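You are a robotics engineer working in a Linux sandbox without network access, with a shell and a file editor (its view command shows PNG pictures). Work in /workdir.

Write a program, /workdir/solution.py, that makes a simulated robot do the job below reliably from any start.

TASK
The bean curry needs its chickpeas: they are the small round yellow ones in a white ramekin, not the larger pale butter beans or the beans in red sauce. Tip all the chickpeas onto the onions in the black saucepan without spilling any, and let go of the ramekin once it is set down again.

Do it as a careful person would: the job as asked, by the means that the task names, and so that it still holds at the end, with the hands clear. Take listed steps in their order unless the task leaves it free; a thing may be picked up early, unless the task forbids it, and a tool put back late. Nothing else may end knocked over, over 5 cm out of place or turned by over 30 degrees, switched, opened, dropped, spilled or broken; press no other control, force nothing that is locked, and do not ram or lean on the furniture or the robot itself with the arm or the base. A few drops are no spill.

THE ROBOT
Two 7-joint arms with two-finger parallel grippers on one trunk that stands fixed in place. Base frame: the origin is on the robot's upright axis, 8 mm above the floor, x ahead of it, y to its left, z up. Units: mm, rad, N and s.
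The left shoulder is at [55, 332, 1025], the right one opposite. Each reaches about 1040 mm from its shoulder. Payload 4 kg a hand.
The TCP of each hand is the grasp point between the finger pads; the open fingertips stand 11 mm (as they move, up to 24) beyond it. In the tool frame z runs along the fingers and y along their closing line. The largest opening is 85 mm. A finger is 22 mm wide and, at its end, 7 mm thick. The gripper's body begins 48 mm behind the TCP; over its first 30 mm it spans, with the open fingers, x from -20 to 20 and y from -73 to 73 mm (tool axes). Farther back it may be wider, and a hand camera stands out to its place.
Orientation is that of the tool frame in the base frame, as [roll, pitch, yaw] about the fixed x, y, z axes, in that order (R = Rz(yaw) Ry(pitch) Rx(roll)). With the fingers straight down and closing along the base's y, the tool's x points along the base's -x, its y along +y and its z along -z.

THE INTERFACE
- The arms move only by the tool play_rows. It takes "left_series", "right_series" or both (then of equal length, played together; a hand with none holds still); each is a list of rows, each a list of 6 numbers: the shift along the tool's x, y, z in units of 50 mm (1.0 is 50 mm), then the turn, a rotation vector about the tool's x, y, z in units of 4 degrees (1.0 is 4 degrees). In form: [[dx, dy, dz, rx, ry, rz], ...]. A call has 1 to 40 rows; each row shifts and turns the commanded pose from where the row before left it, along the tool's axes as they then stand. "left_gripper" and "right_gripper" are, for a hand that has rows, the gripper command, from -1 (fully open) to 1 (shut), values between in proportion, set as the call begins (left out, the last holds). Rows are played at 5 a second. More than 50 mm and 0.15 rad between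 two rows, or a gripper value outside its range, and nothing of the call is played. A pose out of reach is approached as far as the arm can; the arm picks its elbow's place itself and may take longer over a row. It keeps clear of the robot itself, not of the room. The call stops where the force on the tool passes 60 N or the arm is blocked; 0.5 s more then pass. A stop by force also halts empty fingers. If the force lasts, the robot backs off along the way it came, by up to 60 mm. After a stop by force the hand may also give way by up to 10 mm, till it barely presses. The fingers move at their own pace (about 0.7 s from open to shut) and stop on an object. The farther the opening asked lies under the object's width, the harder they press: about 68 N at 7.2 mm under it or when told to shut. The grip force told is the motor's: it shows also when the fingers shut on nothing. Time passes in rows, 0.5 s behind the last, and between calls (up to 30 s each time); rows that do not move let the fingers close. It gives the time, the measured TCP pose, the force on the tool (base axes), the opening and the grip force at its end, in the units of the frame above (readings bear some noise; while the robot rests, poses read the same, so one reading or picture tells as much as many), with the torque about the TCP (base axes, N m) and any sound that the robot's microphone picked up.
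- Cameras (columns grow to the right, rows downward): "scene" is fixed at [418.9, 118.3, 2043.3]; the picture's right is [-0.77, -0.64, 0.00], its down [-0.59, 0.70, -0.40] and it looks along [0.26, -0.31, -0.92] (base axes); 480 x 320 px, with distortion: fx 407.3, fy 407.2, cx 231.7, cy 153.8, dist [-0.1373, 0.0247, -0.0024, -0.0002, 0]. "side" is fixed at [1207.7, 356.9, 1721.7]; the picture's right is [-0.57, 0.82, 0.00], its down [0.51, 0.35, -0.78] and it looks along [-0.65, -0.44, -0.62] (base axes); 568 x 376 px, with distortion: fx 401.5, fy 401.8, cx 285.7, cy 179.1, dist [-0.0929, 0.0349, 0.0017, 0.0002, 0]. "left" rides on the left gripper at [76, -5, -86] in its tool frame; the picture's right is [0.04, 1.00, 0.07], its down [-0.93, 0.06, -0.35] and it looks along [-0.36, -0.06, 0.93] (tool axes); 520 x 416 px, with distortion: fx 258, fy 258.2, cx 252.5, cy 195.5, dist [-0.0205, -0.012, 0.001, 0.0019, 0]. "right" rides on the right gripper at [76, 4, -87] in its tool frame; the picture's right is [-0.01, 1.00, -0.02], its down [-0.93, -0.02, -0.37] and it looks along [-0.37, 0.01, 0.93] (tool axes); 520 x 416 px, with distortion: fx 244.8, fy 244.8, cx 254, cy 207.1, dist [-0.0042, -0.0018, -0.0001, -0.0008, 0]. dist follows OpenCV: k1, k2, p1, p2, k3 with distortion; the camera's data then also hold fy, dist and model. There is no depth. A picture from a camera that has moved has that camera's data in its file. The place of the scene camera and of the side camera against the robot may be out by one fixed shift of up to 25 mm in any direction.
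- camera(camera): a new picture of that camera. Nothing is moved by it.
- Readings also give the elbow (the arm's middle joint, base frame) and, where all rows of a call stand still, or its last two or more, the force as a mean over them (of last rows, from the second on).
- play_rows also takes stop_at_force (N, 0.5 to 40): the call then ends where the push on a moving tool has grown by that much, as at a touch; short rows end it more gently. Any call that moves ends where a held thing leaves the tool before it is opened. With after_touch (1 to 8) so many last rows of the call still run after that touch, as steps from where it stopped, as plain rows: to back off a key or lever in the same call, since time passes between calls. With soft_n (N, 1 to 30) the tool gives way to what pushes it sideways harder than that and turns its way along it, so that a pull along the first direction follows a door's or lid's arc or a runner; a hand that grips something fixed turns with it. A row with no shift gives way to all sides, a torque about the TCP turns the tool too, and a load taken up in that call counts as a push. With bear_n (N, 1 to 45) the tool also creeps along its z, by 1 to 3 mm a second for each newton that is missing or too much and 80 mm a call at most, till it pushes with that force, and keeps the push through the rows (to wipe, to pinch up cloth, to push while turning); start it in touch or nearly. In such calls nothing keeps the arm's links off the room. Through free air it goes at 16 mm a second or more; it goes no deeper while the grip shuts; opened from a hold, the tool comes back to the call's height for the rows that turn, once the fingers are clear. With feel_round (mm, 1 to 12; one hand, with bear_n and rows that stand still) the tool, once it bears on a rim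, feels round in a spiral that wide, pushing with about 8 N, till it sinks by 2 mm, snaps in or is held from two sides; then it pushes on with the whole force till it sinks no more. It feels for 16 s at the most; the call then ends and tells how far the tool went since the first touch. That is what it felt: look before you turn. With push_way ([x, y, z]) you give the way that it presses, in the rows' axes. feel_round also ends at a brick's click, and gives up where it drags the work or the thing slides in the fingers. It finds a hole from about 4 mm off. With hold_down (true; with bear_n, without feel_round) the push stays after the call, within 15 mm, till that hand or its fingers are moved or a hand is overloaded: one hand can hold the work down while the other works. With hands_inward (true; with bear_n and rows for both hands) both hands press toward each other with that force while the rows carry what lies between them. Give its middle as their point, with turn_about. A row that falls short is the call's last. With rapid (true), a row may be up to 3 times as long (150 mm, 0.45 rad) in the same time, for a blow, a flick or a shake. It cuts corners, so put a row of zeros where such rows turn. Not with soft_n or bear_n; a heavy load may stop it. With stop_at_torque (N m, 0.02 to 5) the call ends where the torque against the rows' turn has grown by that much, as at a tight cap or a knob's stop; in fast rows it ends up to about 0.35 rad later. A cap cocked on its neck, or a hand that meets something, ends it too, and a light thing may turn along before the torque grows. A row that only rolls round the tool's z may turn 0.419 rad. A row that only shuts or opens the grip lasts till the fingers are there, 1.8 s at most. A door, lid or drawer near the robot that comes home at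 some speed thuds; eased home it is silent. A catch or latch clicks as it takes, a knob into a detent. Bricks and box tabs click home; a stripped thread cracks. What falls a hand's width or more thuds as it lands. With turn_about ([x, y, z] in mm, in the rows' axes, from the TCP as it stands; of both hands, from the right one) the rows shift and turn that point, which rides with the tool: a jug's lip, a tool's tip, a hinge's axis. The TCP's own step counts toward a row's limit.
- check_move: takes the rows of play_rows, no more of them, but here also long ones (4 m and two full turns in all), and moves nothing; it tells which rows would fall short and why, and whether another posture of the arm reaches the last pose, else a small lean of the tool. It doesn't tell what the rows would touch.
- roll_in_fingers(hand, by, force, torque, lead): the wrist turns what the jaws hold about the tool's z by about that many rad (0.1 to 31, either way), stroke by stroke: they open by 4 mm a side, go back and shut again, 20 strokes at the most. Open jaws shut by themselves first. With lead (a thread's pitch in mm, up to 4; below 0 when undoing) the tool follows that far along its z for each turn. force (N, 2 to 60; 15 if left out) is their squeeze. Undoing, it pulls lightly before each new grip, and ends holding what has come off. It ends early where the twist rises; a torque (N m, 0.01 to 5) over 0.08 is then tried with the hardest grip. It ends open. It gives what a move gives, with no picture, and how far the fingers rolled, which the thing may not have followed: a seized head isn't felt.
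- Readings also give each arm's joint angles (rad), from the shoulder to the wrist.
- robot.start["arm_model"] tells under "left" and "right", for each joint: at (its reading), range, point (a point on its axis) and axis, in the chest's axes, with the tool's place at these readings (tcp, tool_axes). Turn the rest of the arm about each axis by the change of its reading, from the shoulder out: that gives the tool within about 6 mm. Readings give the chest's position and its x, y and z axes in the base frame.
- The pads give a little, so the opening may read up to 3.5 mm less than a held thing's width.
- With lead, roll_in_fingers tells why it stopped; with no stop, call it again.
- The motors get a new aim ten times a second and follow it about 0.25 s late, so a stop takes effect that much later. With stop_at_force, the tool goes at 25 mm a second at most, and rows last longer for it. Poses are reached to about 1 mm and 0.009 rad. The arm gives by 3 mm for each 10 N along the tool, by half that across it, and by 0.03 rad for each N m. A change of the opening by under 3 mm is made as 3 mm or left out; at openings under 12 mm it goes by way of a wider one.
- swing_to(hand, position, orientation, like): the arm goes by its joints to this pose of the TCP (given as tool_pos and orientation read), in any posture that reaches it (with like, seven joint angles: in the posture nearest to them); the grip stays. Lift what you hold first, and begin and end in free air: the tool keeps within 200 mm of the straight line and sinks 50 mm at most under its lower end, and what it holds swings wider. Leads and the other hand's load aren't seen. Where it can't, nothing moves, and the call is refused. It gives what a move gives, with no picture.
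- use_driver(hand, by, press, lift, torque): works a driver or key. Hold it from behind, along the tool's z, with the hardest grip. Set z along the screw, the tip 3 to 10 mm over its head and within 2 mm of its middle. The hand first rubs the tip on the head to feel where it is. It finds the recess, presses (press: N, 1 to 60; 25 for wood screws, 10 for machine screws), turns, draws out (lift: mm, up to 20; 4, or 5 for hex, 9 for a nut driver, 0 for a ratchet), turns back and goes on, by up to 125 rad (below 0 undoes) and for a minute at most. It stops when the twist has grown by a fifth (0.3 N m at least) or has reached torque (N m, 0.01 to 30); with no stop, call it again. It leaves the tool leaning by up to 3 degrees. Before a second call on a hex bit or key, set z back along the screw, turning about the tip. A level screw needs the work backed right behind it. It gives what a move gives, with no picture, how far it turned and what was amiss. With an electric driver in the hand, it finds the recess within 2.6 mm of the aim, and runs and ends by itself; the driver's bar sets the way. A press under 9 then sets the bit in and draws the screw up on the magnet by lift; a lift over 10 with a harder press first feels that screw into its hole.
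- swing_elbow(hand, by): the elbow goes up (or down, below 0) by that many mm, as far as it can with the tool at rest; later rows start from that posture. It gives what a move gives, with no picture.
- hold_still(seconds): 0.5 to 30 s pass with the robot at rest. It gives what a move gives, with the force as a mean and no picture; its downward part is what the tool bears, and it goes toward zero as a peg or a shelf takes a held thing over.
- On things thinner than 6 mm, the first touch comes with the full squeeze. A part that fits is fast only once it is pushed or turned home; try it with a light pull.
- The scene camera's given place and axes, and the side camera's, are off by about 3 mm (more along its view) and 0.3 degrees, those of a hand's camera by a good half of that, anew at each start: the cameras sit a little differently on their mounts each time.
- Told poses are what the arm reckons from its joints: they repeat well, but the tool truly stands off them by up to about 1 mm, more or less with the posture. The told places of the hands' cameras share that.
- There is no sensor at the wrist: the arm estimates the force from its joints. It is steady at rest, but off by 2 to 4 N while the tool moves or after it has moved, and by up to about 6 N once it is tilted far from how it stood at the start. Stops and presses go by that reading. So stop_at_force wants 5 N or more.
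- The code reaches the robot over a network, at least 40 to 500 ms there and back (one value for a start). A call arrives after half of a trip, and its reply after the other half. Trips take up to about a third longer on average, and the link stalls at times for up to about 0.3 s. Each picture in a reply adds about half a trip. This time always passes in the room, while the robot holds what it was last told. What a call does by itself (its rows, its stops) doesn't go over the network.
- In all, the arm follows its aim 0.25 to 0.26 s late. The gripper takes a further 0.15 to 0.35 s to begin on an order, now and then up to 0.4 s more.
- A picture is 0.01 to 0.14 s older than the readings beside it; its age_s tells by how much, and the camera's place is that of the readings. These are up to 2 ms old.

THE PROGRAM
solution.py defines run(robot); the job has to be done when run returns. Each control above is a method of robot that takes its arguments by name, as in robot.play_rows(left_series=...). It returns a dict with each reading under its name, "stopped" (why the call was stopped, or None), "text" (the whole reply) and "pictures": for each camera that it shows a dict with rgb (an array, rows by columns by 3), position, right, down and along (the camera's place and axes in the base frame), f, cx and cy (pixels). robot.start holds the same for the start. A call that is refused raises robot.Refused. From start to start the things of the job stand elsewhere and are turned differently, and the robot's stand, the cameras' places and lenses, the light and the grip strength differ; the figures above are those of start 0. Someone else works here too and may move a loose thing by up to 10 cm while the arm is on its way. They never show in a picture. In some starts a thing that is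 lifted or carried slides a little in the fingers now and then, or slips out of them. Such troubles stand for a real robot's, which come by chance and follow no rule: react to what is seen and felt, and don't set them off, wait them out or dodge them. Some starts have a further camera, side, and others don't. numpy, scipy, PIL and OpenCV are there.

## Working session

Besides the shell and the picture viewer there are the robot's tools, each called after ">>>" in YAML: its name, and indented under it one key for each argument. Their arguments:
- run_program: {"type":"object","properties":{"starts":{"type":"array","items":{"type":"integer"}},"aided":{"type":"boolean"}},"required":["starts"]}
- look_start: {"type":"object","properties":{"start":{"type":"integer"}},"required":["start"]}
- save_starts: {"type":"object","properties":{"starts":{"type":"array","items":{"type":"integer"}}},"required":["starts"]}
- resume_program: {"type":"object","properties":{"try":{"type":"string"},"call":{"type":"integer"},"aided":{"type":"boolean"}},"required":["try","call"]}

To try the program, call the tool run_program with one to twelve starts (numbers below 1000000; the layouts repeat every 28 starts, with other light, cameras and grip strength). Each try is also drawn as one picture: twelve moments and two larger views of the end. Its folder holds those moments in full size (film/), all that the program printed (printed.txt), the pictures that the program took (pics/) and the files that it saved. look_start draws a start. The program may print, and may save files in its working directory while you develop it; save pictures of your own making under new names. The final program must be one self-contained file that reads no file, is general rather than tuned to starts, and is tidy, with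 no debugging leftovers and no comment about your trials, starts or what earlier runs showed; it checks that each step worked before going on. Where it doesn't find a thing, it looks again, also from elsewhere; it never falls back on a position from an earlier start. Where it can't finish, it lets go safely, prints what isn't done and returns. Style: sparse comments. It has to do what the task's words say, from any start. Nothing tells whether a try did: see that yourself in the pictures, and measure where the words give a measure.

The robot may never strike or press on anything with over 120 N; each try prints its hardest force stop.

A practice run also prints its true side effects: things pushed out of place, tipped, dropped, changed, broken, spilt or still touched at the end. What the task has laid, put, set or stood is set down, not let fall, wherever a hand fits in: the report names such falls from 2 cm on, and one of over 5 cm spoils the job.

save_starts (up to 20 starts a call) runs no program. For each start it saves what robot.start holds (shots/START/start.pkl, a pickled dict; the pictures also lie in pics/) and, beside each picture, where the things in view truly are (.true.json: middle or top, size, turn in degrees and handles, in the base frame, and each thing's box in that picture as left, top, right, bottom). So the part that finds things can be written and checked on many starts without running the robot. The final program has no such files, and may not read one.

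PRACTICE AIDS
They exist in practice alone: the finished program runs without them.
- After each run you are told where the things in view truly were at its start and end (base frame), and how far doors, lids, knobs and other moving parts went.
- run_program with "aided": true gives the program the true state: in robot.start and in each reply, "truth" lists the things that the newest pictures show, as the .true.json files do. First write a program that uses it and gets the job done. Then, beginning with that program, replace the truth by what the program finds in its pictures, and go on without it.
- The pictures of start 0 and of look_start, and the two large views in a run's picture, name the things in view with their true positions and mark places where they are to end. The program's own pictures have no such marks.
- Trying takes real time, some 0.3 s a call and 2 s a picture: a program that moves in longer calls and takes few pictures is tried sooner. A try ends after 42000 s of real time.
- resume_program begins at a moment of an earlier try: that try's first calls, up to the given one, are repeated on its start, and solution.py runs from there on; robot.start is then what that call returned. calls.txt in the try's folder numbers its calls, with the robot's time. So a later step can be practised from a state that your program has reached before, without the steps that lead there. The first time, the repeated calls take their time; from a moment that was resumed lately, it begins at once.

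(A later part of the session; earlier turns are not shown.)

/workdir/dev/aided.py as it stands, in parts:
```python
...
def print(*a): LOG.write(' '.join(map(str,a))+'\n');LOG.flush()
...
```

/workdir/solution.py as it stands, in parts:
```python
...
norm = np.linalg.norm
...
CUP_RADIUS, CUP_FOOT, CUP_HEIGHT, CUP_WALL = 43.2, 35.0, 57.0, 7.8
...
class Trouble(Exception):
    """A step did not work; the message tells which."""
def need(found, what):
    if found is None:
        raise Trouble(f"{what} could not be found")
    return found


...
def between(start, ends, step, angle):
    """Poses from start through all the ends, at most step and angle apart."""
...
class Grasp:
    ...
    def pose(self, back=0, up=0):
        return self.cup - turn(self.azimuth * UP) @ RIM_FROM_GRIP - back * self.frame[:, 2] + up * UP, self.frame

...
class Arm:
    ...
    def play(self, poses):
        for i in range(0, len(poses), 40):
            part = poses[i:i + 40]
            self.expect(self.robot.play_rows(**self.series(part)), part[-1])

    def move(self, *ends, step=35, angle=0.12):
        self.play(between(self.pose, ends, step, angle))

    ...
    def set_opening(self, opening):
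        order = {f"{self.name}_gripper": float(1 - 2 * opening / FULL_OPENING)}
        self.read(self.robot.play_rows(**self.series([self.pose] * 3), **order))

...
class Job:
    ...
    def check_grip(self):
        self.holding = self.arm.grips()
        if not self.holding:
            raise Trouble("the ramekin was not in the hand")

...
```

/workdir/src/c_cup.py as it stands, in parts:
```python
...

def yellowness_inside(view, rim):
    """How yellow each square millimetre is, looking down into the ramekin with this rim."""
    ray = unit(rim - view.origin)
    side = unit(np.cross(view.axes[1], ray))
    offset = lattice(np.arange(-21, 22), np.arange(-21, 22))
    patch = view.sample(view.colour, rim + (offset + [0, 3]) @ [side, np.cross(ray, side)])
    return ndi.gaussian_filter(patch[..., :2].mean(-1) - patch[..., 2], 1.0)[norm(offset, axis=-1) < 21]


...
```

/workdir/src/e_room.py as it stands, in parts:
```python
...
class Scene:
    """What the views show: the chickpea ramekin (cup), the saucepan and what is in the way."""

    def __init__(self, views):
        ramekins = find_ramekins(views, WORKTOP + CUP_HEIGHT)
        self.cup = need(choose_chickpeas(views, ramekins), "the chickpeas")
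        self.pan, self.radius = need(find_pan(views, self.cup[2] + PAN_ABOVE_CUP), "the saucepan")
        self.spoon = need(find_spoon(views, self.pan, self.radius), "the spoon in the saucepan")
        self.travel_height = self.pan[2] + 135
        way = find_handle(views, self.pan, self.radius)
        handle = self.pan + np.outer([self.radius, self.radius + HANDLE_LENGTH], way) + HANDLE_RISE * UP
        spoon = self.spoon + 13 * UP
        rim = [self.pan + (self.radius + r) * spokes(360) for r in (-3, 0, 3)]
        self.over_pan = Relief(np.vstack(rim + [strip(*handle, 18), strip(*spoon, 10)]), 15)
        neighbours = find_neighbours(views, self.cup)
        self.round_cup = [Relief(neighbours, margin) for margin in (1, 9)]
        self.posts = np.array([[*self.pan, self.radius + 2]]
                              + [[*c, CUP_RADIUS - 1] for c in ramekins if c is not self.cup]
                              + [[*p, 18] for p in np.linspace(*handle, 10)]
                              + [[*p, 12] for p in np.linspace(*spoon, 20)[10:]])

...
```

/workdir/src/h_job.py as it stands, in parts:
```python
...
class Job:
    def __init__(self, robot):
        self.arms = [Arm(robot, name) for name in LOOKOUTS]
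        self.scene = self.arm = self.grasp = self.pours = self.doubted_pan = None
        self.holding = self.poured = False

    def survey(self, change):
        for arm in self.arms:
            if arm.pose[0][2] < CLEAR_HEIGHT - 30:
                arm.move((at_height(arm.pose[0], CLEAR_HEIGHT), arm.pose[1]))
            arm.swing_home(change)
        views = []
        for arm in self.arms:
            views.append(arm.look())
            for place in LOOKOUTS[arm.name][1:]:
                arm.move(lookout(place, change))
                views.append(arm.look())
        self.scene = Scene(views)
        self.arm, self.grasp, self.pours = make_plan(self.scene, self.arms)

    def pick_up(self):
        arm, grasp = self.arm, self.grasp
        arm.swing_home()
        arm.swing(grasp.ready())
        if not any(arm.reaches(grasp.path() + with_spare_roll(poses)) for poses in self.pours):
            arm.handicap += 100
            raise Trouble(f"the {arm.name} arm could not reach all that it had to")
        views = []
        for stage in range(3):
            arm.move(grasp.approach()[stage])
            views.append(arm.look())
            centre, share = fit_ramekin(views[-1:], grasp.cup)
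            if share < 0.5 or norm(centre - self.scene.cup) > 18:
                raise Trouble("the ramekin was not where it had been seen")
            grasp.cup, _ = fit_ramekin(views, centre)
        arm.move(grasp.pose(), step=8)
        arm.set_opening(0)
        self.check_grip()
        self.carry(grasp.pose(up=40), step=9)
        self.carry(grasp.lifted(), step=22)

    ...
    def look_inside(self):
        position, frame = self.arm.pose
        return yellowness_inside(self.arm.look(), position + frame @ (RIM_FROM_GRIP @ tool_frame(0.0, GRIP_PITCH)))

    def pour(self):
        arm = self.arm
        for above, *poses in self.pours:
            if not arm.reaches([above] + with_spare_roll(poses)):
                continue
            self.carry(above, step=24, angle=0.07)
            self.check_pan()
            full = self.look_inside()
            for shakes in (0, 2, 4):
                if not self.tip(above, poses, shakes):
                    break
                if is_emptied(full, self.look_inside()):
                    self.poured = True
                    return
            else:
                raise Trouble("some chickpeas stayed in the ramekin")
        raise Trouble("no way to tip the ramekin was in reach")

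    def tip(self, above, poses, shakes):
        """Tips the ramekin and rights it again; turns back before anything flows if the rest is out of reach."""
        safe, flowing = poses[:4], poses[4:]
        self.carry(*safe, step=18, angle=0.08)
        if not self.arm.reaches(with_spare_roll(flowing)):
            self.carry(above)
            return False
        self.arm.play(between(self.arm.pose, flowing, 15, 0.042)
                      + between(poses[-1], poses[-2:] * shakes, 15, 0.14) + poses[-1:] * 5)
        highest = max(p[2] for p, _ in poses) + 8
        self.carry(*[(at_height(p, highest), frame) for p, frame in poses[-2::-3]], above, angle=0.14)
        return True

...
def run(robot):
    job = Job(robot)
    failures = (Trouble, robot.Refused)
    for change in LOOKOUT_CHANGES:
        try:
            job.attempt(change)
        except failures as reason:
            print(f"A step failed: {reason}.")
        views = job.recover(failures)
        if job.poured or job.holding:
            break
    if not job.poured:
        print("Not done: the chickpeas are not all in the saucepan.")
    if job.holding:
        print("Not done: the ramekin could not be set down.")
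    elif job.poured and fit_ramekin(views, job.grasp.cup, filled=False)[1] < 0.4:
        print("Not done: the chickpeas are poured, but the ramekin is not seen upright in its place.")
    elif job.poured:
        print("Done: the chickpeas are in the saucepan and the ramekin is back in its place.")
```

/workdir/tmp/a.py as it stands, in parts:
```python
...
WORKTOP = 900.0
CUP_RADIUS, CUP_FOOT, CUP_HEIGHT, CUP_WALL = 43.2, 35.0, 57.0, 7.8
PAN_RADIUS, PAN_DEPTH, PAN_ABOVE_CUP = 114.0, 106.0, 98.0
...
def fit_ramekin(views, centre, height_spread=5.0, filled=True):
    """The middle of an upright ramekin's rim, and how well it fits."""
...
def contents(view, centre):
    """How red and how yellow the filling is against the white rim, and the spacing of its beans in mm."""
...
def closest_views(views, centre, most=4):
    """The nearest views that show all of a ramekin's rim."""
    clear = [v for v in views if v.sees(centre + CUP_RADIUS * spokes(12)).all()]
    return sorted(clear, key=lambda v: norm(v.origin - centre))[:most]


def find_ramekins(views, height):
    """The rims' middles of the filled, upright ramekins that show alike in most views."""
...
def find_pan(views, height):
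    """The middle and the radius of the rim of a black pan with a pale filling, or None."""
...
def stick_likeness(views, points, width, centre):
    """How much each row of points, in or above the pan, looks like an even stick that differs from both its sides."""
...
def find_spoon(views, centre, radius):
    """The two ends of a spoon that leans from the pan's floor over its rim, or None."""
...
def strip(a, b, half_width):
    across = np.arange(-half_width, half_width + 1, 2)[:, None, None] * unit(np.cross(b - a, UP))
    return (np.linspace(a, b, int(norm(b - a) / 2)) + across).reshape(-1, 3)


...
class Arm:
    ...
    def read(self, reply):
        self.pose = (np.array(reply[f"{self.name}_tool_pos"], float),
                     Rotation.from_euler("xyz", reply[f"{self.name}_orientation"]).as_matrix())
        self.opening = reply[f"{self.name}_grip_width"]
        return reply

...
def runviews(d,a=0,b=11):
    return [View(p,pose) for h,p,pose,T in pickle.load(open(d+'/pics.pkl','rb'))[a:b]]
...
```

View /workdir/tmp/ends.png

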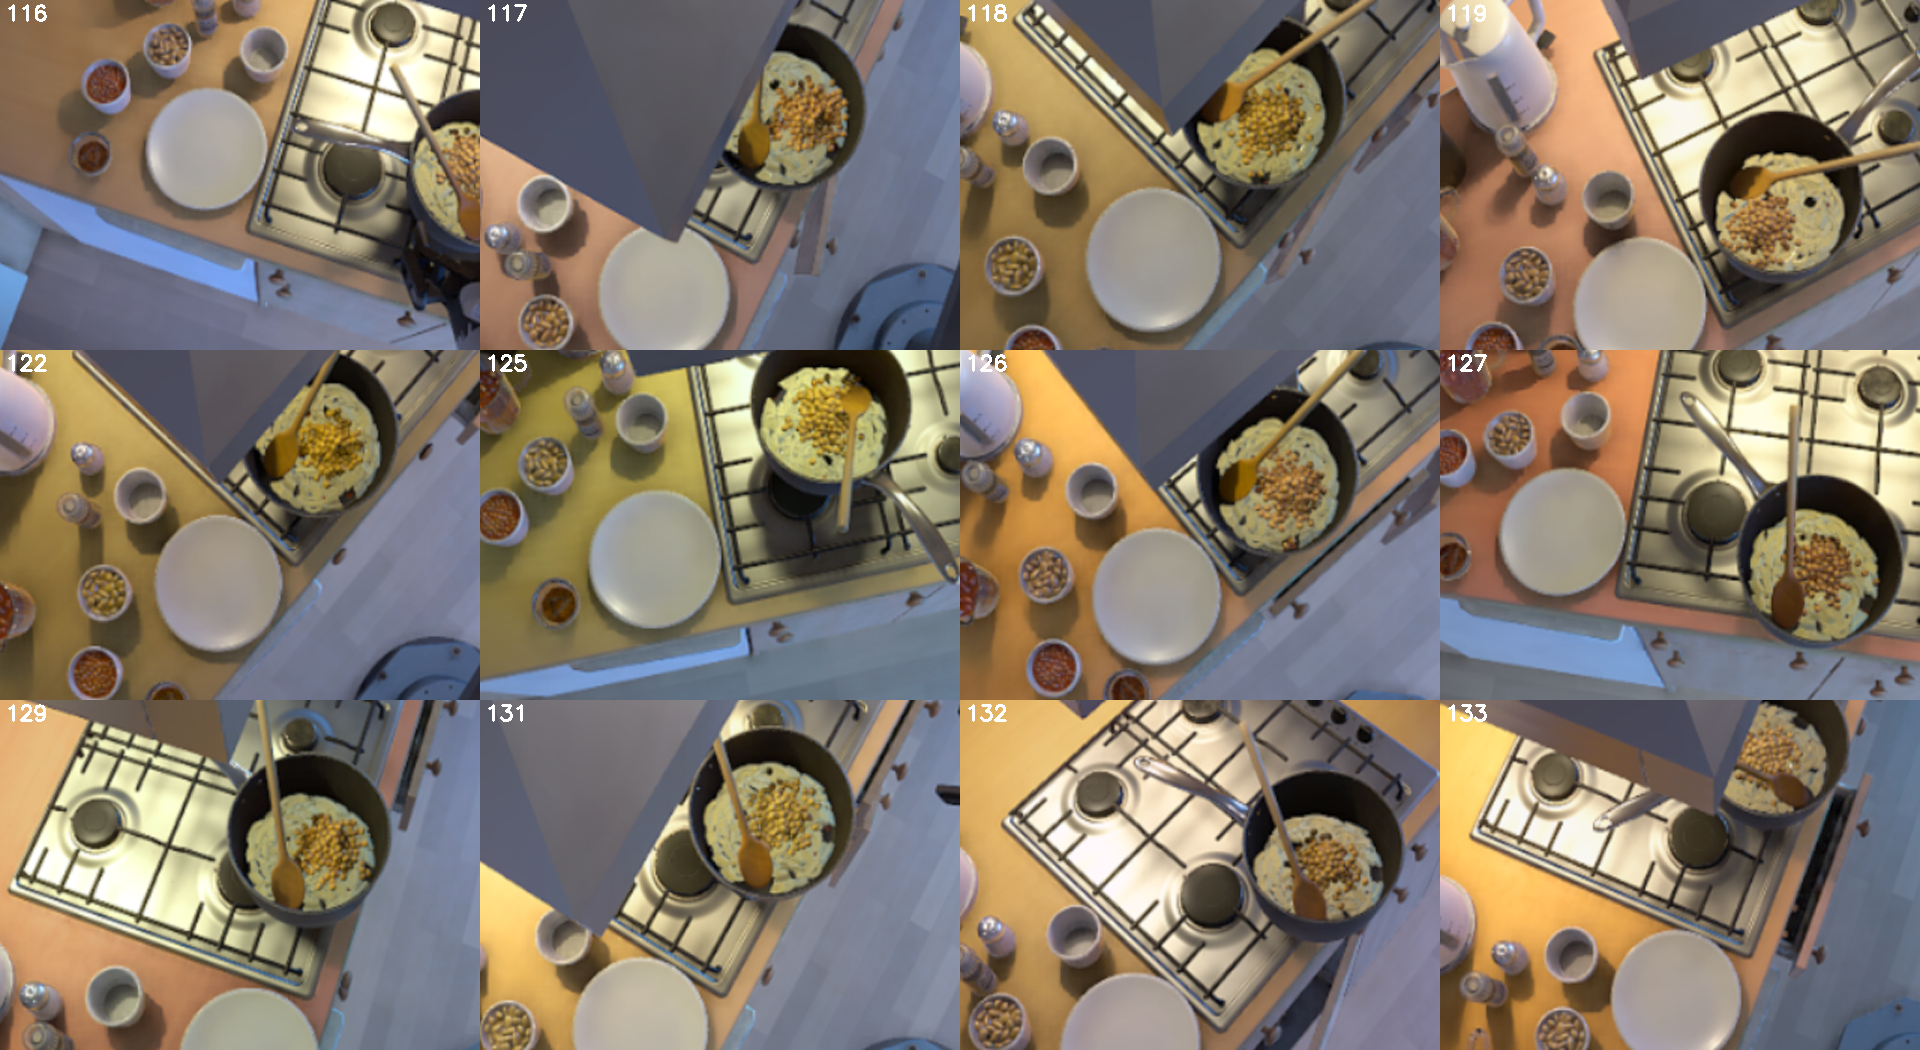

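```bash
cd /workdir && cat > dev/faults.py <<'E'


_n={'a':0,'e':0}
_attempt=Job.attempt
def attempt(s,ch): _n['a']+=1;_n['k']=0;return _attempt(s,ch)
Job.attempt=attempt
_cc=choose_chickpeas
def choose_chickpeas(v,r):
    c=_cc(v,r)
    return _cc(v,[x for x in r if x is not c]) if _n['a']==1 else c
_pk=Job.pick_up
def pick_up(s):
    if _n['a']==2:
        look=s.arm.look
        def l():
            _n['k']+=1
            if _n['k']==3: s.scene.cup=s.scene.cup+[40,0,0];del s.arm.look
            return look()
        s.arm.look=l
    return _pk(s)
Job.pick_up=pick_up
_carry=Job.carry
def carry(s,*e,**p):
    if _n['a']==3 and p.get('step')==9:
        s.arm.move(s.grasp.pose(up=6),step=6);s.arm.set_opening(85);s.arm.move(s.grasp.pose(up=55),step=9);s.arm.set_opening(0);s.check_grip()
    return _carry(s,*e,**p)
Job.carry=carry
_pm=pan_has_moved
def pan_has_moved(*a): return _pm(*a) or _n['a']==4
_ie=is_emptied
def is_emptied(a,b): _n['e']+=1;return _ie(a,b) and _n['e']>1
E
cat src/[a-h]_*.py dev/faults.py dev/wrap.py > solution.py && python -c "import solution"
```

```text
(no output)
```

>>> run_program:
  starts: [23,25,26]
  aided: true

```text
start 23: the program ran to its end; ended at 416 s after 203 calls; force stops 0; side effects: none; picture: runs/011_start23/film.png
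truly, at the start (base frame, mm): chickpea ramekin middle [849.0, 93.0, 933.0], turned 153.0 degrees; black saucepan middle [730.0, -222.0, 1020.0], turned -150.0 degrees; small glass bowl middle [607.0, 280.0, 922.0], turned -74.0 degrees; baked bean ramekin middle [704.0, 300.0, 933.0], turned -85.0 degrees; wooden spoon middle [745.0, -202.0, 1036.0], turned -12.0 degrees; white side plate middle [655.0, 124.0, 914.0], turned -85.0 degrees; kitchen scale tare button middle [398.0, 718.0, 923.0], slid to -0.0 (shut 0.0, open 2.0); small burner cap middle [763.0, -368.0, 928.0], turned -85.0 degrees; small burner crown middle [763.0, -368.0, 920.0], turned -85.0 degrees; dishwasher start button middle [312.0, 602.0, 775.0], slid to -0.0 (shut 0.0, open 2.0)
truly, at the end (base frame, mm): chickpea ramekin middle [850.0, 98.0, 933.0], turned 154.0 degrees; black saucepan middle [730.0, -222.0, 1020.0], turned -150.0 degrees; wooden spoon middle [745.0, -202.0, 1036.0], turned -12.0 degrees; small glass bowl middle [607.0, 280.0, 922.0], turned -74.0 degrees
truly, parts that move: kitchen scale tare button slides from 0 (shut) to 2 (open) mm: -0 at the start, -0 to -0 on the way, -0 at the end; dishwasher start button slides from 0 (shut) to 2 (open) mm: -0 at the start, -0 to -0 on the way, -0 at the end; front right ring knob turns from 0 (shut) to 160 (open) degrees: 0 at the start, 0 to 0 on the way, 0 at the end; pepper mill head turns from 0 (shut) to 360 (open) degrees: -0 at the start, -0 to -0 on the way, -0 at the end; kettle lid turns from 0 (shut) to 82 (open) degrees: -0 at the start, -0 to -0 on the way, -0 at the end; front left ring knob turns from 0 (shut) to 160 (open) degrees: 0 at the start, 0 to 0 on the way, 0 at the end; back left ring knob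 turns from 0 (shut) to 160 (open) degrees: 0 at the start, 0 to 0 on the way, 0 at the end; back right ring knob turns from 0 (shut) to 160 (open) degrees: 0 at the start, 0 to 0 on the way, 0 at the end
A step failed: the chickpeas could not be found.
A step failed: the ramekin was not where it had been seen.
A step failed: the ramekin was not in the hand.
A step failed: the saucepan was not where it had been seen.
Done: the chickpeas are in the saucepan and the ramekin is back in its place.

start 25: the program ran to its end; ended at 430 s after 203 calls; force stops 0; side effects: none; picture: runs/011_start25/film.png
truly, at the start (base frame, mm): chickpea ramekin middle [842.0, 90.0, 938.0], turned 95.0 degrees; black saucepan middle [758.0, -240.0, 1025.0], turned -81.0 degrees; wooden spoon middle [745.0, -219.0, 1041.0], turned 57.0 degrees; small glass bowl middle [608.0, 272.0, 927.0], turned -95.0 degrees; small burner cap middle [749.0, -396.0, 933.0], turned -88.0 degrees; small burner crown middle [749.0, -396.0, 924.0], turned -88.0 degrees; large burner crown middle [742.0, -141.0, 924.0], turned -88.0 degrees; front right ring knob middle [750.0, -538.0, 926.0], turned to 0.0 degrees (shut 0.0, open 160.0); baked bean ramekin middle [730.0, 296.0, 938.0], turned -55.0 degrees; narrow pan support middle [864.0, -381.0, 932.0], turned -88.0 degrees; front left ring knob middle [809.0, -536.0, 926.0], turned to 0.0 degrees (shut 0.0, open 160.0); kitchen scale tare button middle [454.0, 711.0, 927.0], slid to -0.0 (shut 0.0, open 2.0); white side plate middle [673.0, 102.0, 918.0], turned -88.0 degrees; dishwasher start button middle [360.0, 601.0, 779.0], slid to -0.0 (shut 0.0, open 2.0)
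truly, at the end (base frame, mm): chickpea ramekin middle [844.0, 91.0, 938.0], turned 95.0 degrees; black saucepan middle [758.0, -240.0, 1025.0], turned -81.0 degrees; wooden spoon middle [745.0, -219.0, 1041.0], turned 57.0 degrees; small glass bowl middle [608.0, 272.0, 927.0], turned -95.0 degrees
truly, parts that move: front right ring knob turns from 0 (shut) to 160 (open) degrees: 0 at the start, 0 to 0 on the way, 0 at the end; front left ring knob turns from 0 (shut) to 160 (open) degrees: 0 at the start, 0 to 0 on the way, 0 at the end; kitchen scale tare button slides from 0 (shut) to 2 (open) mm: -0 at the start, -0 to -0 on the way, -0 at the end; dishwasher start button slides from 0 (shut) to 2 (open) mm: -0 at the start, -0 to -0 on the way, -0 at the end; pepper mill head turns from 0 (shut) to 360 (open) degrees: -0 at the start, -0 to -0 on the way, -0 at the end; kettle lid turns from 0 (shut) to 82 (open) degrees: -0 at the start, -0 to -0 on the way, -0 at the end; kettle switch turns from 0 (shut) to 14 (open) degrees: 0 at the start, 0 to 0 on the way, 0 at the end; cutlery drawer slides from 0 (shut) to 380 (open) mm: 0 at the start, 0 to 0 on the way, 0 at the end
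A step failed: the chickpeas could not be found.
A step failed: the ramekin was not where it had been seen.
A step failed: the ramekin was not in the hand.
A step failed: the saucepan was not where it had been seen.
Done: the chickpeas are in the saucepan and the ramekin is back in its place.

start 26: the program ran to its end; ended at 396 s after 203 calls; force stops 0; side effects: none; picture: runs/011_start26/film.png
truly, at the start (base frame, mm): chickpea ramekin middle [868.0, 80.0, 929.0], turned 35.0 degrees; black saucepan middle [752.0, -226.0, 1016.0], turned -90.0 degrees; small glass bowl middle [615.0, 237.0, 918.0], turned -86.0 degrees; wooden spoon middle [742.0, -203.0, 1032.0], turned 47.0 degrees; baked bean ramekin middle [735.0, 317.0, 929.0], turned -121.0 degrees; small burner cap middle [734.0, -402.0, 923.0], turned -91.0 degrees; small burner crown middle [734.0, -402.0, 915.0], turned -91.0 degrees; kitchen scale tare button middle [485.0, 716.0, 918.0], slid to -0.0 (shut 0.0, open 2.0)
truly, at the end (base frame, mm): chickpea ramekin middle [873.0, 86.0, 929.0], turned 38.0 degrees; black saucepan middle [752.0, -226.0, 1016.0], turned -90.0 degrees; small glass bowl middle [615.0, 237.0, 918.0], turned -86.0 degrees; baked bean ramekin middle [735.0, 317.0, 929.0], turned -121.0 degrees
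truly, parts that move: kitchen scale tare button slides from 0 (shut) to 2 (open) mm: -0 at the start, -0 to -0 on the way, -0 at the end; front right ring knob turns from 0 (shut) to 160 (open) degrees: 0 at the start, 0 to 0 on the way, 0 at the end; front left ring knob turns from 0 (shut) to 160 (open) degrees: 0 at the start, 0 to 0 on the way, 0 at the end; pepper mill head turns from 0 (shut) to 360 (open) degrees: -0 at the start, -0 to -0 on the way, -0 at the end; kettle lid turns from 0 (shut) to 82 (open) degrees: -0 at the start, -0 to -0 on the way, -0 at the end; kettle switch turns from 0 (shut) to 14 (open) degrees: 0 at the start, 0 to 0 on the way, 0 at the end; cutlery drawer slides from 0 (shut) to 380 (open) mm: 0 at the start, 0 to 0 on the way, 0 at the end
A step failed: the chickpeas could not be found.
A step failed: the ramekin was not where it had been seen.
A step failed: the ramekin was not in the hand.
A step failed: the saucepan was not where it had been seen.
Done: the chickpeas are in the saucepan and the ramekin is back in its place.
```

```bash
cd /workdir; python - <<'E'
import glob,re
for d in sorted(glob.glob('runs/00[789]_*')+glob.glob('runs/01*')):
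    o=[];last=None;t0=None
    for l in open(d+'/log.txt'):
        m=re.match(r'play_ (\w+) \d+ t (\S+) .* w (\S+) F',l)
        if not m: continue
        t,w=float(m.group(2)),float(m.group(3))
        if w>83 or w<20: last=None;continue
        if last=='done': continue
        tr=re.search(r'(\[[-\d., ]*\] [\d.]+)$',l.strip());tr=tr.group(1).replace('.0','') if tr else ''
        if last is None: t0=t;o.append(f'|{w} {tr}')
        elif abs(w-last)>0.4: o.append(f'+{t-t0:.0f}s {w} {tr}')
        last='done' if 'stopped' in l else w
    if any(x[0]=='+' for x in o): print(d[5:],*o)
E
```

```text
007_start65 |78.9 [-2, 0, 7] 0 +4s 76.2 [5, 1, 6] 5 +20s 74.8 [6, -0, 6] 121 +33s 74.1 [11, 1, 4] 11
008_start102 |78.9  +3s 80.5  +31s 78.4  +34s 77.5  +38s 76.4 
008_start96 |78.4  +4s 79.2  +9s 78.0  +32s 76.8  +35s 75.7 
009_start112 |79.7  +8s 77.5  +29s 76.7 
009_start114 |79.2  +4s 78.4  +35s 75.6  +38s 74.3 
009_start123 |79.2  +9s 76.3  +29s 75.6  +33s 74.3 
010_start116 |79.4  +4s 80.6  +13s 78.7  +34s 76.5  +37s 74.2 
010_start118 |79.4  +8s 77.1  +28s 75.5 
010_start119 |79.2  +2s 80.4  +5s 79.6  +11s 78.4  +27s 76.8  +30s 76.0  +33s 73.6 
010_start122 |78.8  +3s 80.0  +10s 78.8  +24s 77.2  +36s 76.5  +39s 75.5 
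010_start127 |79.5  +5s 78.1 
010_start129 |79.6  +10s 78.0  +31s 76.8  +35s 76.0 
010_start131 |78.8  +4s 77.5 
010_start133 |78.8  +13s 78.1  +22s 75.9  +30s 73.7 
```

```bash
cd /workdir && cat > dev/t_margin.py <<'E'
import sys
from multiprocessing import Pool
def one(d):
    vs=runviews(d)
    R=find_ramekins(vs,WORKTOP+CUP_HEIGHT);cup=choose_chickpeas(vs,R)
    F=np.array([np.median([contents(v,c) for v in closest_views(vs,c)],0) for c in R]);i=[k for k,c in enumerate(R) if c is cup][0]
    sc=F@[-1,1,-.06];gap=sc[i]-np.delete(sc,i).max()
    near=closest_views(vs,cup);sh=sorted(fit_ramekin([v],cup)[1] for v in near)
    pan,r=find_pan(vs,cup[2]+PAN_ABOVE_CUP);sp=find_spoon(vs,pan,r)
    s=stick_likeness(vs,(sp[0]+(sp[1]-sp[0])*np.linspace(.25,.96,28)[:,None])[None],11,pan)[0]
    return [int(d.split('start')[1]),len(R),F[i,0]/F[i,1],F[i,1],F[i,2],gap,sh[0],sh[1],pan[2]-cup[2],s]
L=sum([sorted(glob.glob(a)) for a in sys.argv[1:]],[])
with Pool(2) as p: A=np.array(p.map(one,L))
for k,n in enumerate('n red/yellow yellow grain gap share0 share1 pan-cup spoon'.split(),1):
    o=A[:,k].argsort();print(n,[(int(A[j,0]),round(float(A[j,k]),2)) for j in list(o[:3])+list(o[-2:])])
E
cat src/[a-h]_*.py dev/data.py dev/t_margin.py > tmp/a.py && timeout 550 python tmp/a.py 'runs/00[789]_*' 'runs/01*'; cat src/[a-h]_*.py > tmp/final.py; python -m pyflakes tmp/final.py; python -m pycodestyle --max-line-length=120 tmp/final.py 2>&1 | head; python - <<'E'
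import re,ast
s=open('/workdir/tmp/final.py').read()
names=set()
for n in ast.walk(ast.parse(s)):
    if isinstance(n,(ast.FunctionDef,ast.ClassDef)): names.add(n.name)
    if isinstance(n,ast.Name) and isinstance(n.ctx,ast.Store): names.add(n.id)
    if isinstance(n,ast.Attribute) and isinstance(n.ctx,ast.Store): names.add(n.attr)
print([n for n in names if len(re.findall(r'\b'+n+r'\b',s))<2])
print([i+1 for i,l in enumerate(s.split('\n')) if len(l)>120 or l.endswith(' ')],s.count('\n\n\n\n'),[s[m.start()-3:m.start()]=='\n\n\n' for m in re.finditer('# -----',s)],len(s.split('\n')))
E
```

```text
n [(59, 3.0), (64, 3.0), (65, 3.0), (114, 4.0), (25, 4.0)]
red/yellow [(112, 0.13), (96, 0.13), (131, 0.16), (95, 0.55), (108, 0.58)]
yellow [(119, 0.36), (106, 0.38), (126, 0.41), (96, 0.9), (117, 0.91)]
grain [(95, 9.14), (102, 9.17), (118, 9.23), (125, 10.88), (112, 11.72)]
gap [(125, 0.16), (119, 0.23), (112, 0.24), (132, 0.5), (96, 0.51)]
share0 [(131, 0.59), (23, 0.62), (132, 0.64), (120, 1.0), (122, 1.0)]
share1 [(131, 0.71), (132, 0.77), (96, 0.81), (122, 1.0), (129, 1.0)]
pan-cup [(125, 94.03), (59, 94.48), (127, 94.9), (100, 103.54), (96, 104.82)]
spoon [(131, 0.25), (127, 0.26), (129, 0.26), (120, 0.35), (133, 0.37)]
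python3.13: No module named pycodestyle
['run']
[] 0 [True, True, True, True, True, True, True, True] 855
python3.13: No module named pyflakes
```

```bash
cd /workdir && python - <<'E'
s=open('src/c_cup.py').read()
s=s.replace('''def yellowness_inside''','''def find_again(views, centre):
    """The rim's middle of a ramekin, full or not, that was set down about here, or None."""
    now, share = fit_ramekin(views, centre, filled=False)
    return now if share > 0.4 else None


def yellowness_inside''')
open('src/c_cup.py','w').write(s)
s=open('src/e_room.py').read()
s=s.replace('''    def __init__(self, views):
        ramekins = find_ramekins(views, WORKTOP + CUP_HEIGHT)
        self.cup = need(choose_chickpeas(views, ramekins), "the chickpeas")
''','''    def __init__(self, views, put_back=None):
        ramekins = find_ramekins(views, WORKTOP + CUP_HEIGHT)
        if put_back is None:
            self.cup = need(choose_chickpeas(views, ramekins), "the chickpeas")
        else:
            self.cup = need(find_again(closest_views(views, put_back), put_back), "the partly emptied ramekin")
''')
s=s.replace("for c in ramekins if c is not self.cup]","for c in ramekins if norm(c - self.cup) > CUP_RADIUS]")
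open('src/e_room.py','w').write(s)
s=open('src/h_job.py').read()
s=s.replace("self.pours = self.doubted_pan = None","self.pours = self.doubted_pan = self.full = None")
s=s.replace("self.holding = self.poured = False","self.holding = self.tipped = self.poured = False")
s=s.replace("Scene(views)","Scene(views, self.grasp.cup if self.tipped else None)")
s=s.replace("fit_ramekin(views[-1:], grasp.cup)","fit_ramekin(views[-1:], grasp.cup, filled=not self.tipped)")
s=s.replace("fit_ramekin(views, centre)","fit_ramekin(views, centre, filled=not self.tipped)")
s=s.replace("            full = self.look_inside()\n","            if not self.tipped:\n                self.full = self.look_inside()\n")
s=s.replace("is_emptied(full,","is_emptied(self.full,")
s=s.replace("            return False\n        self.arm.play(","            return False\n        self.tipped = True\n        self.arm.play(")
s=s.replace("fit_ramekin(views, job.grasp.cup, filled=False)[1] < 0.4","find_again(views, job.grasp.cup) is None")
open('src/h_job.py','w').write(s)
E
cat > dev/faults2.py <<'E'


_n={'t':0}
_tip=Job.tip
def tip(s,above,poses,shakes):
    _n['t']+=1
    if _n['t']==1:
        s.carry(*poses[:4],step=18,angle=.08);s.tipped=True
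        s.arm.play(between(s.arm.pose,poses[4:7],15,.042));raise Trouble('injected')
    return _tip(s,above,poses,shakes)
Job.tip=tip
E
cat src/[a-h]_*.py dev/faults2.py dev/wrap.py > solution.py && python -c "import solution"
```

```text
(no output)
```

>>> run_program:
  starts: [27,9]
  aided: true

```text
start 27: the program ran to its end; ended at 250 s after 104 calls; force stops 0; side effects: none; picture: runs/012_start27/film.png
truly, at the start (base frame, mm): chickpea ramekin middle [788.0, 200.0, 926.0], turned 60.0 degrees; black saucepan middle [711.0, -150.0, 1013.0], turned -152.0 degrees; small glass bowl middle [604.0, 343.0, 915.0], turned -96.0 degrees; white side plate middle [627.0, 197.0, 907.0], turned -84.0 degrees; baked bean ramekin middle [676.0, 440.0, 926.0], turned -88.0 degrees; small burner cap middle [741.0, -293.0, 921.0], turned -84.0 degrees; wooden spoon middle [726.0, -130.0, 1029.0], turned -14.0 degrees; small burner crown middle [741.0, -293.0, 913.0], turned -84.0 degrees; front right ring knob middle [753.0, -435.0, 915.0], turned to 0.0 degrees (shut 0.0, open 160.0)
truly, at the end (base frame, mm): chickpea ramekin middle [786.0, 201.0, 926.0], turned 63.0 degrees; black saucepan middle [711.0, -150.0, 1013.0], turned -152.0 degrees; hood light button middle [653.0, -372.0, 1637.0], slid to -0.0 (shut 0.0, open 2.0); hood fan button middle [660.0, -431.0, 1637.0], slid to -0.0 (shut 0.0, open 2.0); wooden spoon middle [726.0, -130.0, 1029.0], turned -14.0 degrees; small glass bowl middle [604.0, 343.0, 915.0], turned -96.0 degrees
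truly, parts that move: front right ring knob turns from 0 (shut) to 160 (open) degrees: 0 at the start, 0 to 0 on the way, 0 at the end; hood light button slides from 0 (shut) to 2 (open) mm: -0 at the start, -0 to -0 on the way, -0 at the end; hood fan button slides from 0 (shut) to 2 (open) mm: -0 at the start, -0 to -0 on the way, -0 at the end; pepper mill head turns from 0 (shut) to 360 (open) degrees: -0 at the start, -0 to -0 on the way, -0 at the end; kettle lid turns from 0 (shut) to 82 (open) degrees: -0 at the start, -0 to -0 on the way, -0 at the end; cutlery drawer slides from 0 (shut) to 380 (open) mm: 0 at the start, 0 to 0 on the way, 0 at the end; back left ring knob turns from 0 (shut) to 160 (open) degrees: 0 at the start, 0 to 0 on the way, 0 at the end; back right ring knob turns from 0 (shut) to 160 (open) degrees: 0 at the start, 0 to 0 on the way, 0 at the end
A step failed: injected.
Done: the chickpeas are in the saucepan and the ramekin is back in its place.

start 9: the program ran to its end; ended at 221 s after 103 calls; force stops 0; side effects: none; picture: runs/012_start9/film.png
truly, at the start (base frame, mm): chickpea ramekin middle [846.0, 15.0, 926.0], turned 171.0 degrees; black saucepan middle [677.0, -252.0, 1013.0], turned -77.0 degrees; wooden spoon middle [662.0, -232.0, 1029.0], turned 60.0 degrees; small burner cap middle [638.0, -416.0, 921.0], turned -94.0 degrees; small burner crown middle [638.0, -416.0, 912.0], turned -94.0 degrees; small glass bowl middle [580.0, 284.0, 915.0], turned -115.0 degrees; large burner crown middle [655.0, -162.0, 912.0], turned -94.0 degrees; front right ring knob middle [626.0, -558.0, 915.0], turned to 0.0 degrees (shut 0.0, open 160.0); narrow pan support middle [754.0, -413.0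, 920.0], turned -94.0 degrees; front left ring knob middle [685.0, -562.0, 915.0], turned to 0.0 degrees (shut 0.0, open 160.0); wide pan support middle [770.0, -169.0, 920.0], turned -94.0 degrees; back left ring knob middle [741.0, -566.0, 915.0], turned to 0.0 degrees (shut 0.0, open 160.0); baked bean ramekin middle [716.0, 296.0, 926.0], turned -91.0 degrees; white side plate middle [609.0, 86.0, 906.0], turned -94.0 degrees; cutlery drawer middle [675.0, -225.0, 762.0], slid to 0.0 (shut 0.0, open 380.0); back right ring knob middle [796.0, -569.0, 915.0], turned to 0.0 degrees (shut 0.0, open 160.0)
truly, at the end (base frame, mm): chickpea ramekin middle [846.0, 12.0, 926.0], turned 171.0 degrees; black saucepan middle [677.0, -252.0, 1013.0], turned -77.0 degrees; small glass bowl middle [580.0, 284.0, 915.0], turned -115.0 degrees; white side plate middle [609.0, 86.0, 906.0], turned -94.0 degrees; baked bean ramekin middle [716.0, 296.0, 926.0], turned -91.0 degrees
truly, parts that move: front right ring knob turns from 0 (shut) to 160 (open) degrees: 0 at the start, 0 to 0 on the way, 0 at the end; front left ring knob turns from 0 (shut) to 160 (open) degrees: 0 at the start, 0 to 0 on the way, 0 at the end; back left ring knob turns from 0 (shut) to 160 (open) degrees: 0 at the start, 0 to 0 on the way, 0 at the end; cutlery drawer slides from 0 (shut) to 380 (open) mm: 0 at the start, 0 to 0 on the way, 0 at the end; back right ring knob turns from 0 (shut) to 160 (open) degrees: 0 at the start, 0 to 0 on the way, 0 at the end; kitchen scale tare button slides from 0 (shut) to 2 (open) mm: -0 at the start, -0 to -0 on the way, -0 at the end; pepper mill head turns from 0 (shut) to 360 (open) degrees: -0 at the start, -0 to -0 on the way, -0 at the end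; kettle lid turns from 0 (shut) to 82 (open) degrees: -0 at the start, -0 to -0 on the way, -0 at the end
A step failed: injected.
Done: the chickpeas are in the saucepan and the ramekin is back in its place.
```

```bash
cd /workdir; for d in runs/012*; do grep -E "FIT_RAMEKIN [234]|IS_EMP|MAKE_PLAN" $d/log.txt | cut -c1-130; done; cat src/[a-h]_*.py > solution.py; python -c "import solution"; awk 'length>120' solution.py; sed -n '/^# -* the job/,$p' solution.py
```

```text
MAKE_PLAN right az 43.0 pour az 29.0 [ 50.95 -18.4   99.09] cup [791.08 199.98 953.88] pan [ 793.48 -104.86 1053.65] 112.9
FIT_RAMEKIN 2 [789.8  202.34 954.44] 1.0
FIT_RAMEKIN 3 [790.08 202.67 953.77] 1.0
MAKE_PLAN right az 43.0 pour az 29.0 [ 50.95 -18.4   99.09] cup [791.92 202.33 954.78] pan [ 793.55 -104.82 1053.53] 113.0
FIT_RAMEKIN 2 [791.88 205.01 953.49] 1.0
FIT_RAMEKIN 3 [791.55 204.69 953.92] 1.0
IS_EMPTIED True [1.38 0.23 0.33]
MAKE_PLAN left az -32.0 pour az -40.0 [-24.36 -41.26  80.08] cup [851.73  12.86 954.72] pan [ 660.53 -162.75 1055.98] 113.0
FIT_RAMEKIN 2 [849.75  10.89 950.92] 0.7711864406779662
FIT_RAMEKIN 3 [849.    11.37 951.7 ] 0.8285714285714286
MAKE_PLAN left az -37.0 pour az -39.0 [-24.35 -41.27  79.74] cup [850.94  14.17 957.13] pan [ 660.05 -161.93 1054.66] 113.2
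FIT_RAMEKIN 2 [849.9   10.18 951.56] 0.8584905660377359
FIT_RAMEKIN 3 [849.23  10.63 951.58] 0.8404907975460123
IS_EMPTIED True [0.91 0.13 0.16]
# ---------------------------------------------------------------- the job

class Job:
    def __init__(self, robot):
        self.arms = [Arm(robot, name) for name in LOOKOUTS]
        self.scene = self.arm = self.grasp = self.pours = self.doubted_pan = self.full = None
        self.holding = self.tipped = self.poured = False

    def survey(self, change):
        for arm in self.arms:
            if arm.pose[0][2] < CLEAR_HEIGHT - 30:
                arm.move((at_height(arm.pose[0], CLEAR_HEIGHT), arm.pose[1]))
            arm.swing_home(change)
        views = []
        for arm in self.arms:
            views.append(arm.look())
            for place in LOOKOUTS[arm.name][1:]:
                arm.move(lookout(place, change))
                views.append(arm.look())
        self.scene = Scene(views, self.grasp.cup if self.tipped else None)
        self.arm, self.grasp, self.pours = make_plan(self.scene, self.arms)

    def pick_up(self):
        arm, grasp = self.arm, self.grasp
        arm.swing_home()
        arm.swing(grasp.ready())
        if not any(arm.reaches(grasp.path() + with_spare_roll(poses)) for poses in self.pours):
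            arm.handicap += 100
            raise Trouble(f"the {arm.name} arm could not reach all that it had to")
        views = []
        for stage in range(3):
            arm.move(grasp.approach()[stage])
            views.append(arm.look())
            centre, share = fit_ramekin(views[-1:], grasp.cup, filled=not self.tipped)
            if share < 0.5 or norm(centre - self.scene.cup) > 18:
                raise Trouble("the ramekin was not where it had been seen")
            grasp.cup, _ = fit_ramekin(views, centre, filled=not self.tipped)
        arm.move(grasp.pose(), step=8)
        arm.set_opening(0)
        self.check_grip()
        self.carry(grasp.pose(up=40), step=9)
        self.carry(grasp.lifted(), step=22)

    def check_grip(self):
        self.holding = self.arm.grips()
        if not self.holding:
            raise Trouble("the ramekin was not in the hand")

    def check_pan(self):
        """Looks with the free hand, unless a new survey has already refuted its doubt."""
        pan = self.scene.pan
        if self.doubted_pan is None or norm(pan - self.doubted_pan) > 10:
            free = next(arm for arm in self.arms if arm is not self.arm)
            if pan_has_moved(free.look(), pan, self.scene.radius):
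                self.doubted_pan = pan
                raise Trouble("the saucepan was not where it had been seen")

    def carry(self, *ends, **pace):
        self.arm.move(*ends, **pace)
        self.check_grip()

    def look_inside(self):
        position, frame = self.arm.pose
        return yellowness_inside(self.arm.look(), position + frame @ (RIM_FROM_GRIP @ tool_frame(0.0, GRIP_PITCH)))

    def pour(self):
        arm = self.arm
        for above, *poses in self.pours:
            if not arm.reaches([above] + with_spare_roll(poses)):
                continue
            self.carry(above, step=24, angle=0.07)
            self.check_pan()
            if not self.tipped:
                self.full = self.look_inside()
            for shakes in (0, 2, 4):
                if not self.tip(above, poses, shakes):
                    break
                if is_emptied(self.full, self.look_inside()):
                    self.poured = True
                    return
            else:
                raise Trouble("some chickpeas stayed in the ramekin")
        raise Trouble("no way to tip the ramekin was in reach")

    def tip(self, above, poses, shakes):
        """Tips the ramekin and rights it again; turns back before anything flows if the rest is out of reach."""
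        safe, flowing = poses[:4], poses[4:]
        self.carry(*safe, step=18, angle=0.08)
        if not self.arm.reaches(with_spare_roll(flowing)):
            self.carry(above)
            return False
        self.tipped = True
        self.arm.play(between(self.arm.pose, flowing, 15, 0.042)
                      + between(poses[-1], poses[-2:] * shakes, 15, 0.14) + poses[-1:] * 5)
        highest = max(p[2] for p, _ in poses) + 8
        self.carry(*[(at_height(p, highest), frame) for p, frame in poses[-2::-3]], above, angle=0.14)
        return True

    def overhead(self, higher=0):
        position, frame = self.arm.pose
        return at_height(position, self.grasp.travel_height + higher), tool_frame(bearing(frame[:, 2]), CARRY_PITCH)

    def set_down(self):
        arm, grasp = self.arm, self.grasp
        if norm((arm.pose[0] - grasp.pose()[0])[:2]) > 40:
            self.carry(self.overhead(), grasp.lifted(), step=32)
        self.carry(grasp.pose(up=18), step=22)
        height = grasp.pose()[0][2]
        for _ in range(3):
            if arm.lower_to_touch(height - 25) and arm.pose[0][2] < height + 10:
                self.let_go()
                return
        raise Trouble("the ramekin did not come to rest on the worktop")

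    def let_go(self):
        # In steps, so that a ramekin that has slid askew settles gently.
        for opening in np.arange(self.arm.opening + 4, FULL_OPENING - 3, 4):
            self.arm.set_opening(opening)
        self.arm.set_opening(FULL_OPENING)
        self.holding = False

    def withdraw(self):
        """Takes the open hand away and returns what it sees on its way."""
        arm, grasp = self.arm, self.grasp
        views = []
        if arm.opening < FULL_OPENING - 2:
            arm.set_opening(FULL_OPENING)
        if norm(arm.pose[0] - grasp.pose()[0]) < 60:
            arm.move((arm.pose[0] - 80 * arm.pose[1][:, 2], arm.pose[1]), step=12)
            views.append(arm.look())
        arm.move(self.overhead(55))
        arm.swing_home()
        return views

    def attempt(self, change):
        self.survey(change)
        self.pick_up()
        self.pour()
        self.set_down()

    def recover(self, failures):
        """Puts down what the hand holds and takes the hand away; returns what it sees on its way."""
        for _ in range(3):
            try:
                if self.holding and self.arm.grips():
                    self.set_down()
                self.holding = False
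                return self.withdraw() if self.arm else []
            except failures as reason:
                print(f"While clearing the hand, {reason}.")
                if self.holding and norm(self.arm.pose[0] - self.grasp.pose()[0]) < 30:
                    self.let_go()
        return []


def run(robot):
    job = Job(robot)
    failures = (Trouble, robot.Refused)
    for change in LOOKOUT_CHANGES:
        try:
            job.attempt(change)
        except failures as reason:
            print(f"A step failed: {reason}.")
        views = job.recover(failures)
        if job.poured or job.holding:
            break
    if not job.poured:
        print("Not done: the chickpeas are not all in the saucepan.")
    if job.holding:
        print("Not done: the ramekin could not be set down.")
    elif job.poured and find_again(views, job.grasp.cup) is None:
        print("Not done: the chickpeas are poured, but the ramekin is not seen upright in its place.")
    elif job.poured:
        print("Done: the chickpeas are in the saucepan and the ramekin is back in its place.")
```

```bash
cd /workdir && sed -i 's/def recover(/def clear_hand(/; s/job.recover(/job.clear_hand(/; s/arm.pose\[0\] - 80 \* arm.pose/arm.pose[0] - 100 * arm.pose/' src/h_job.py && cat src/[a-h]_*.py > solution.py && python -c "import solution" && grep -nE "pickle|open\(|truth" solution.py; python -c "
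for s in [1003,2041,3162,4087,5064,6336,7011,8129,9262,10192,11369,12491]: print(s%28,end=' ')"
```

```text
23 25 26 27 24 8 11 9 22 0 1 3 
```

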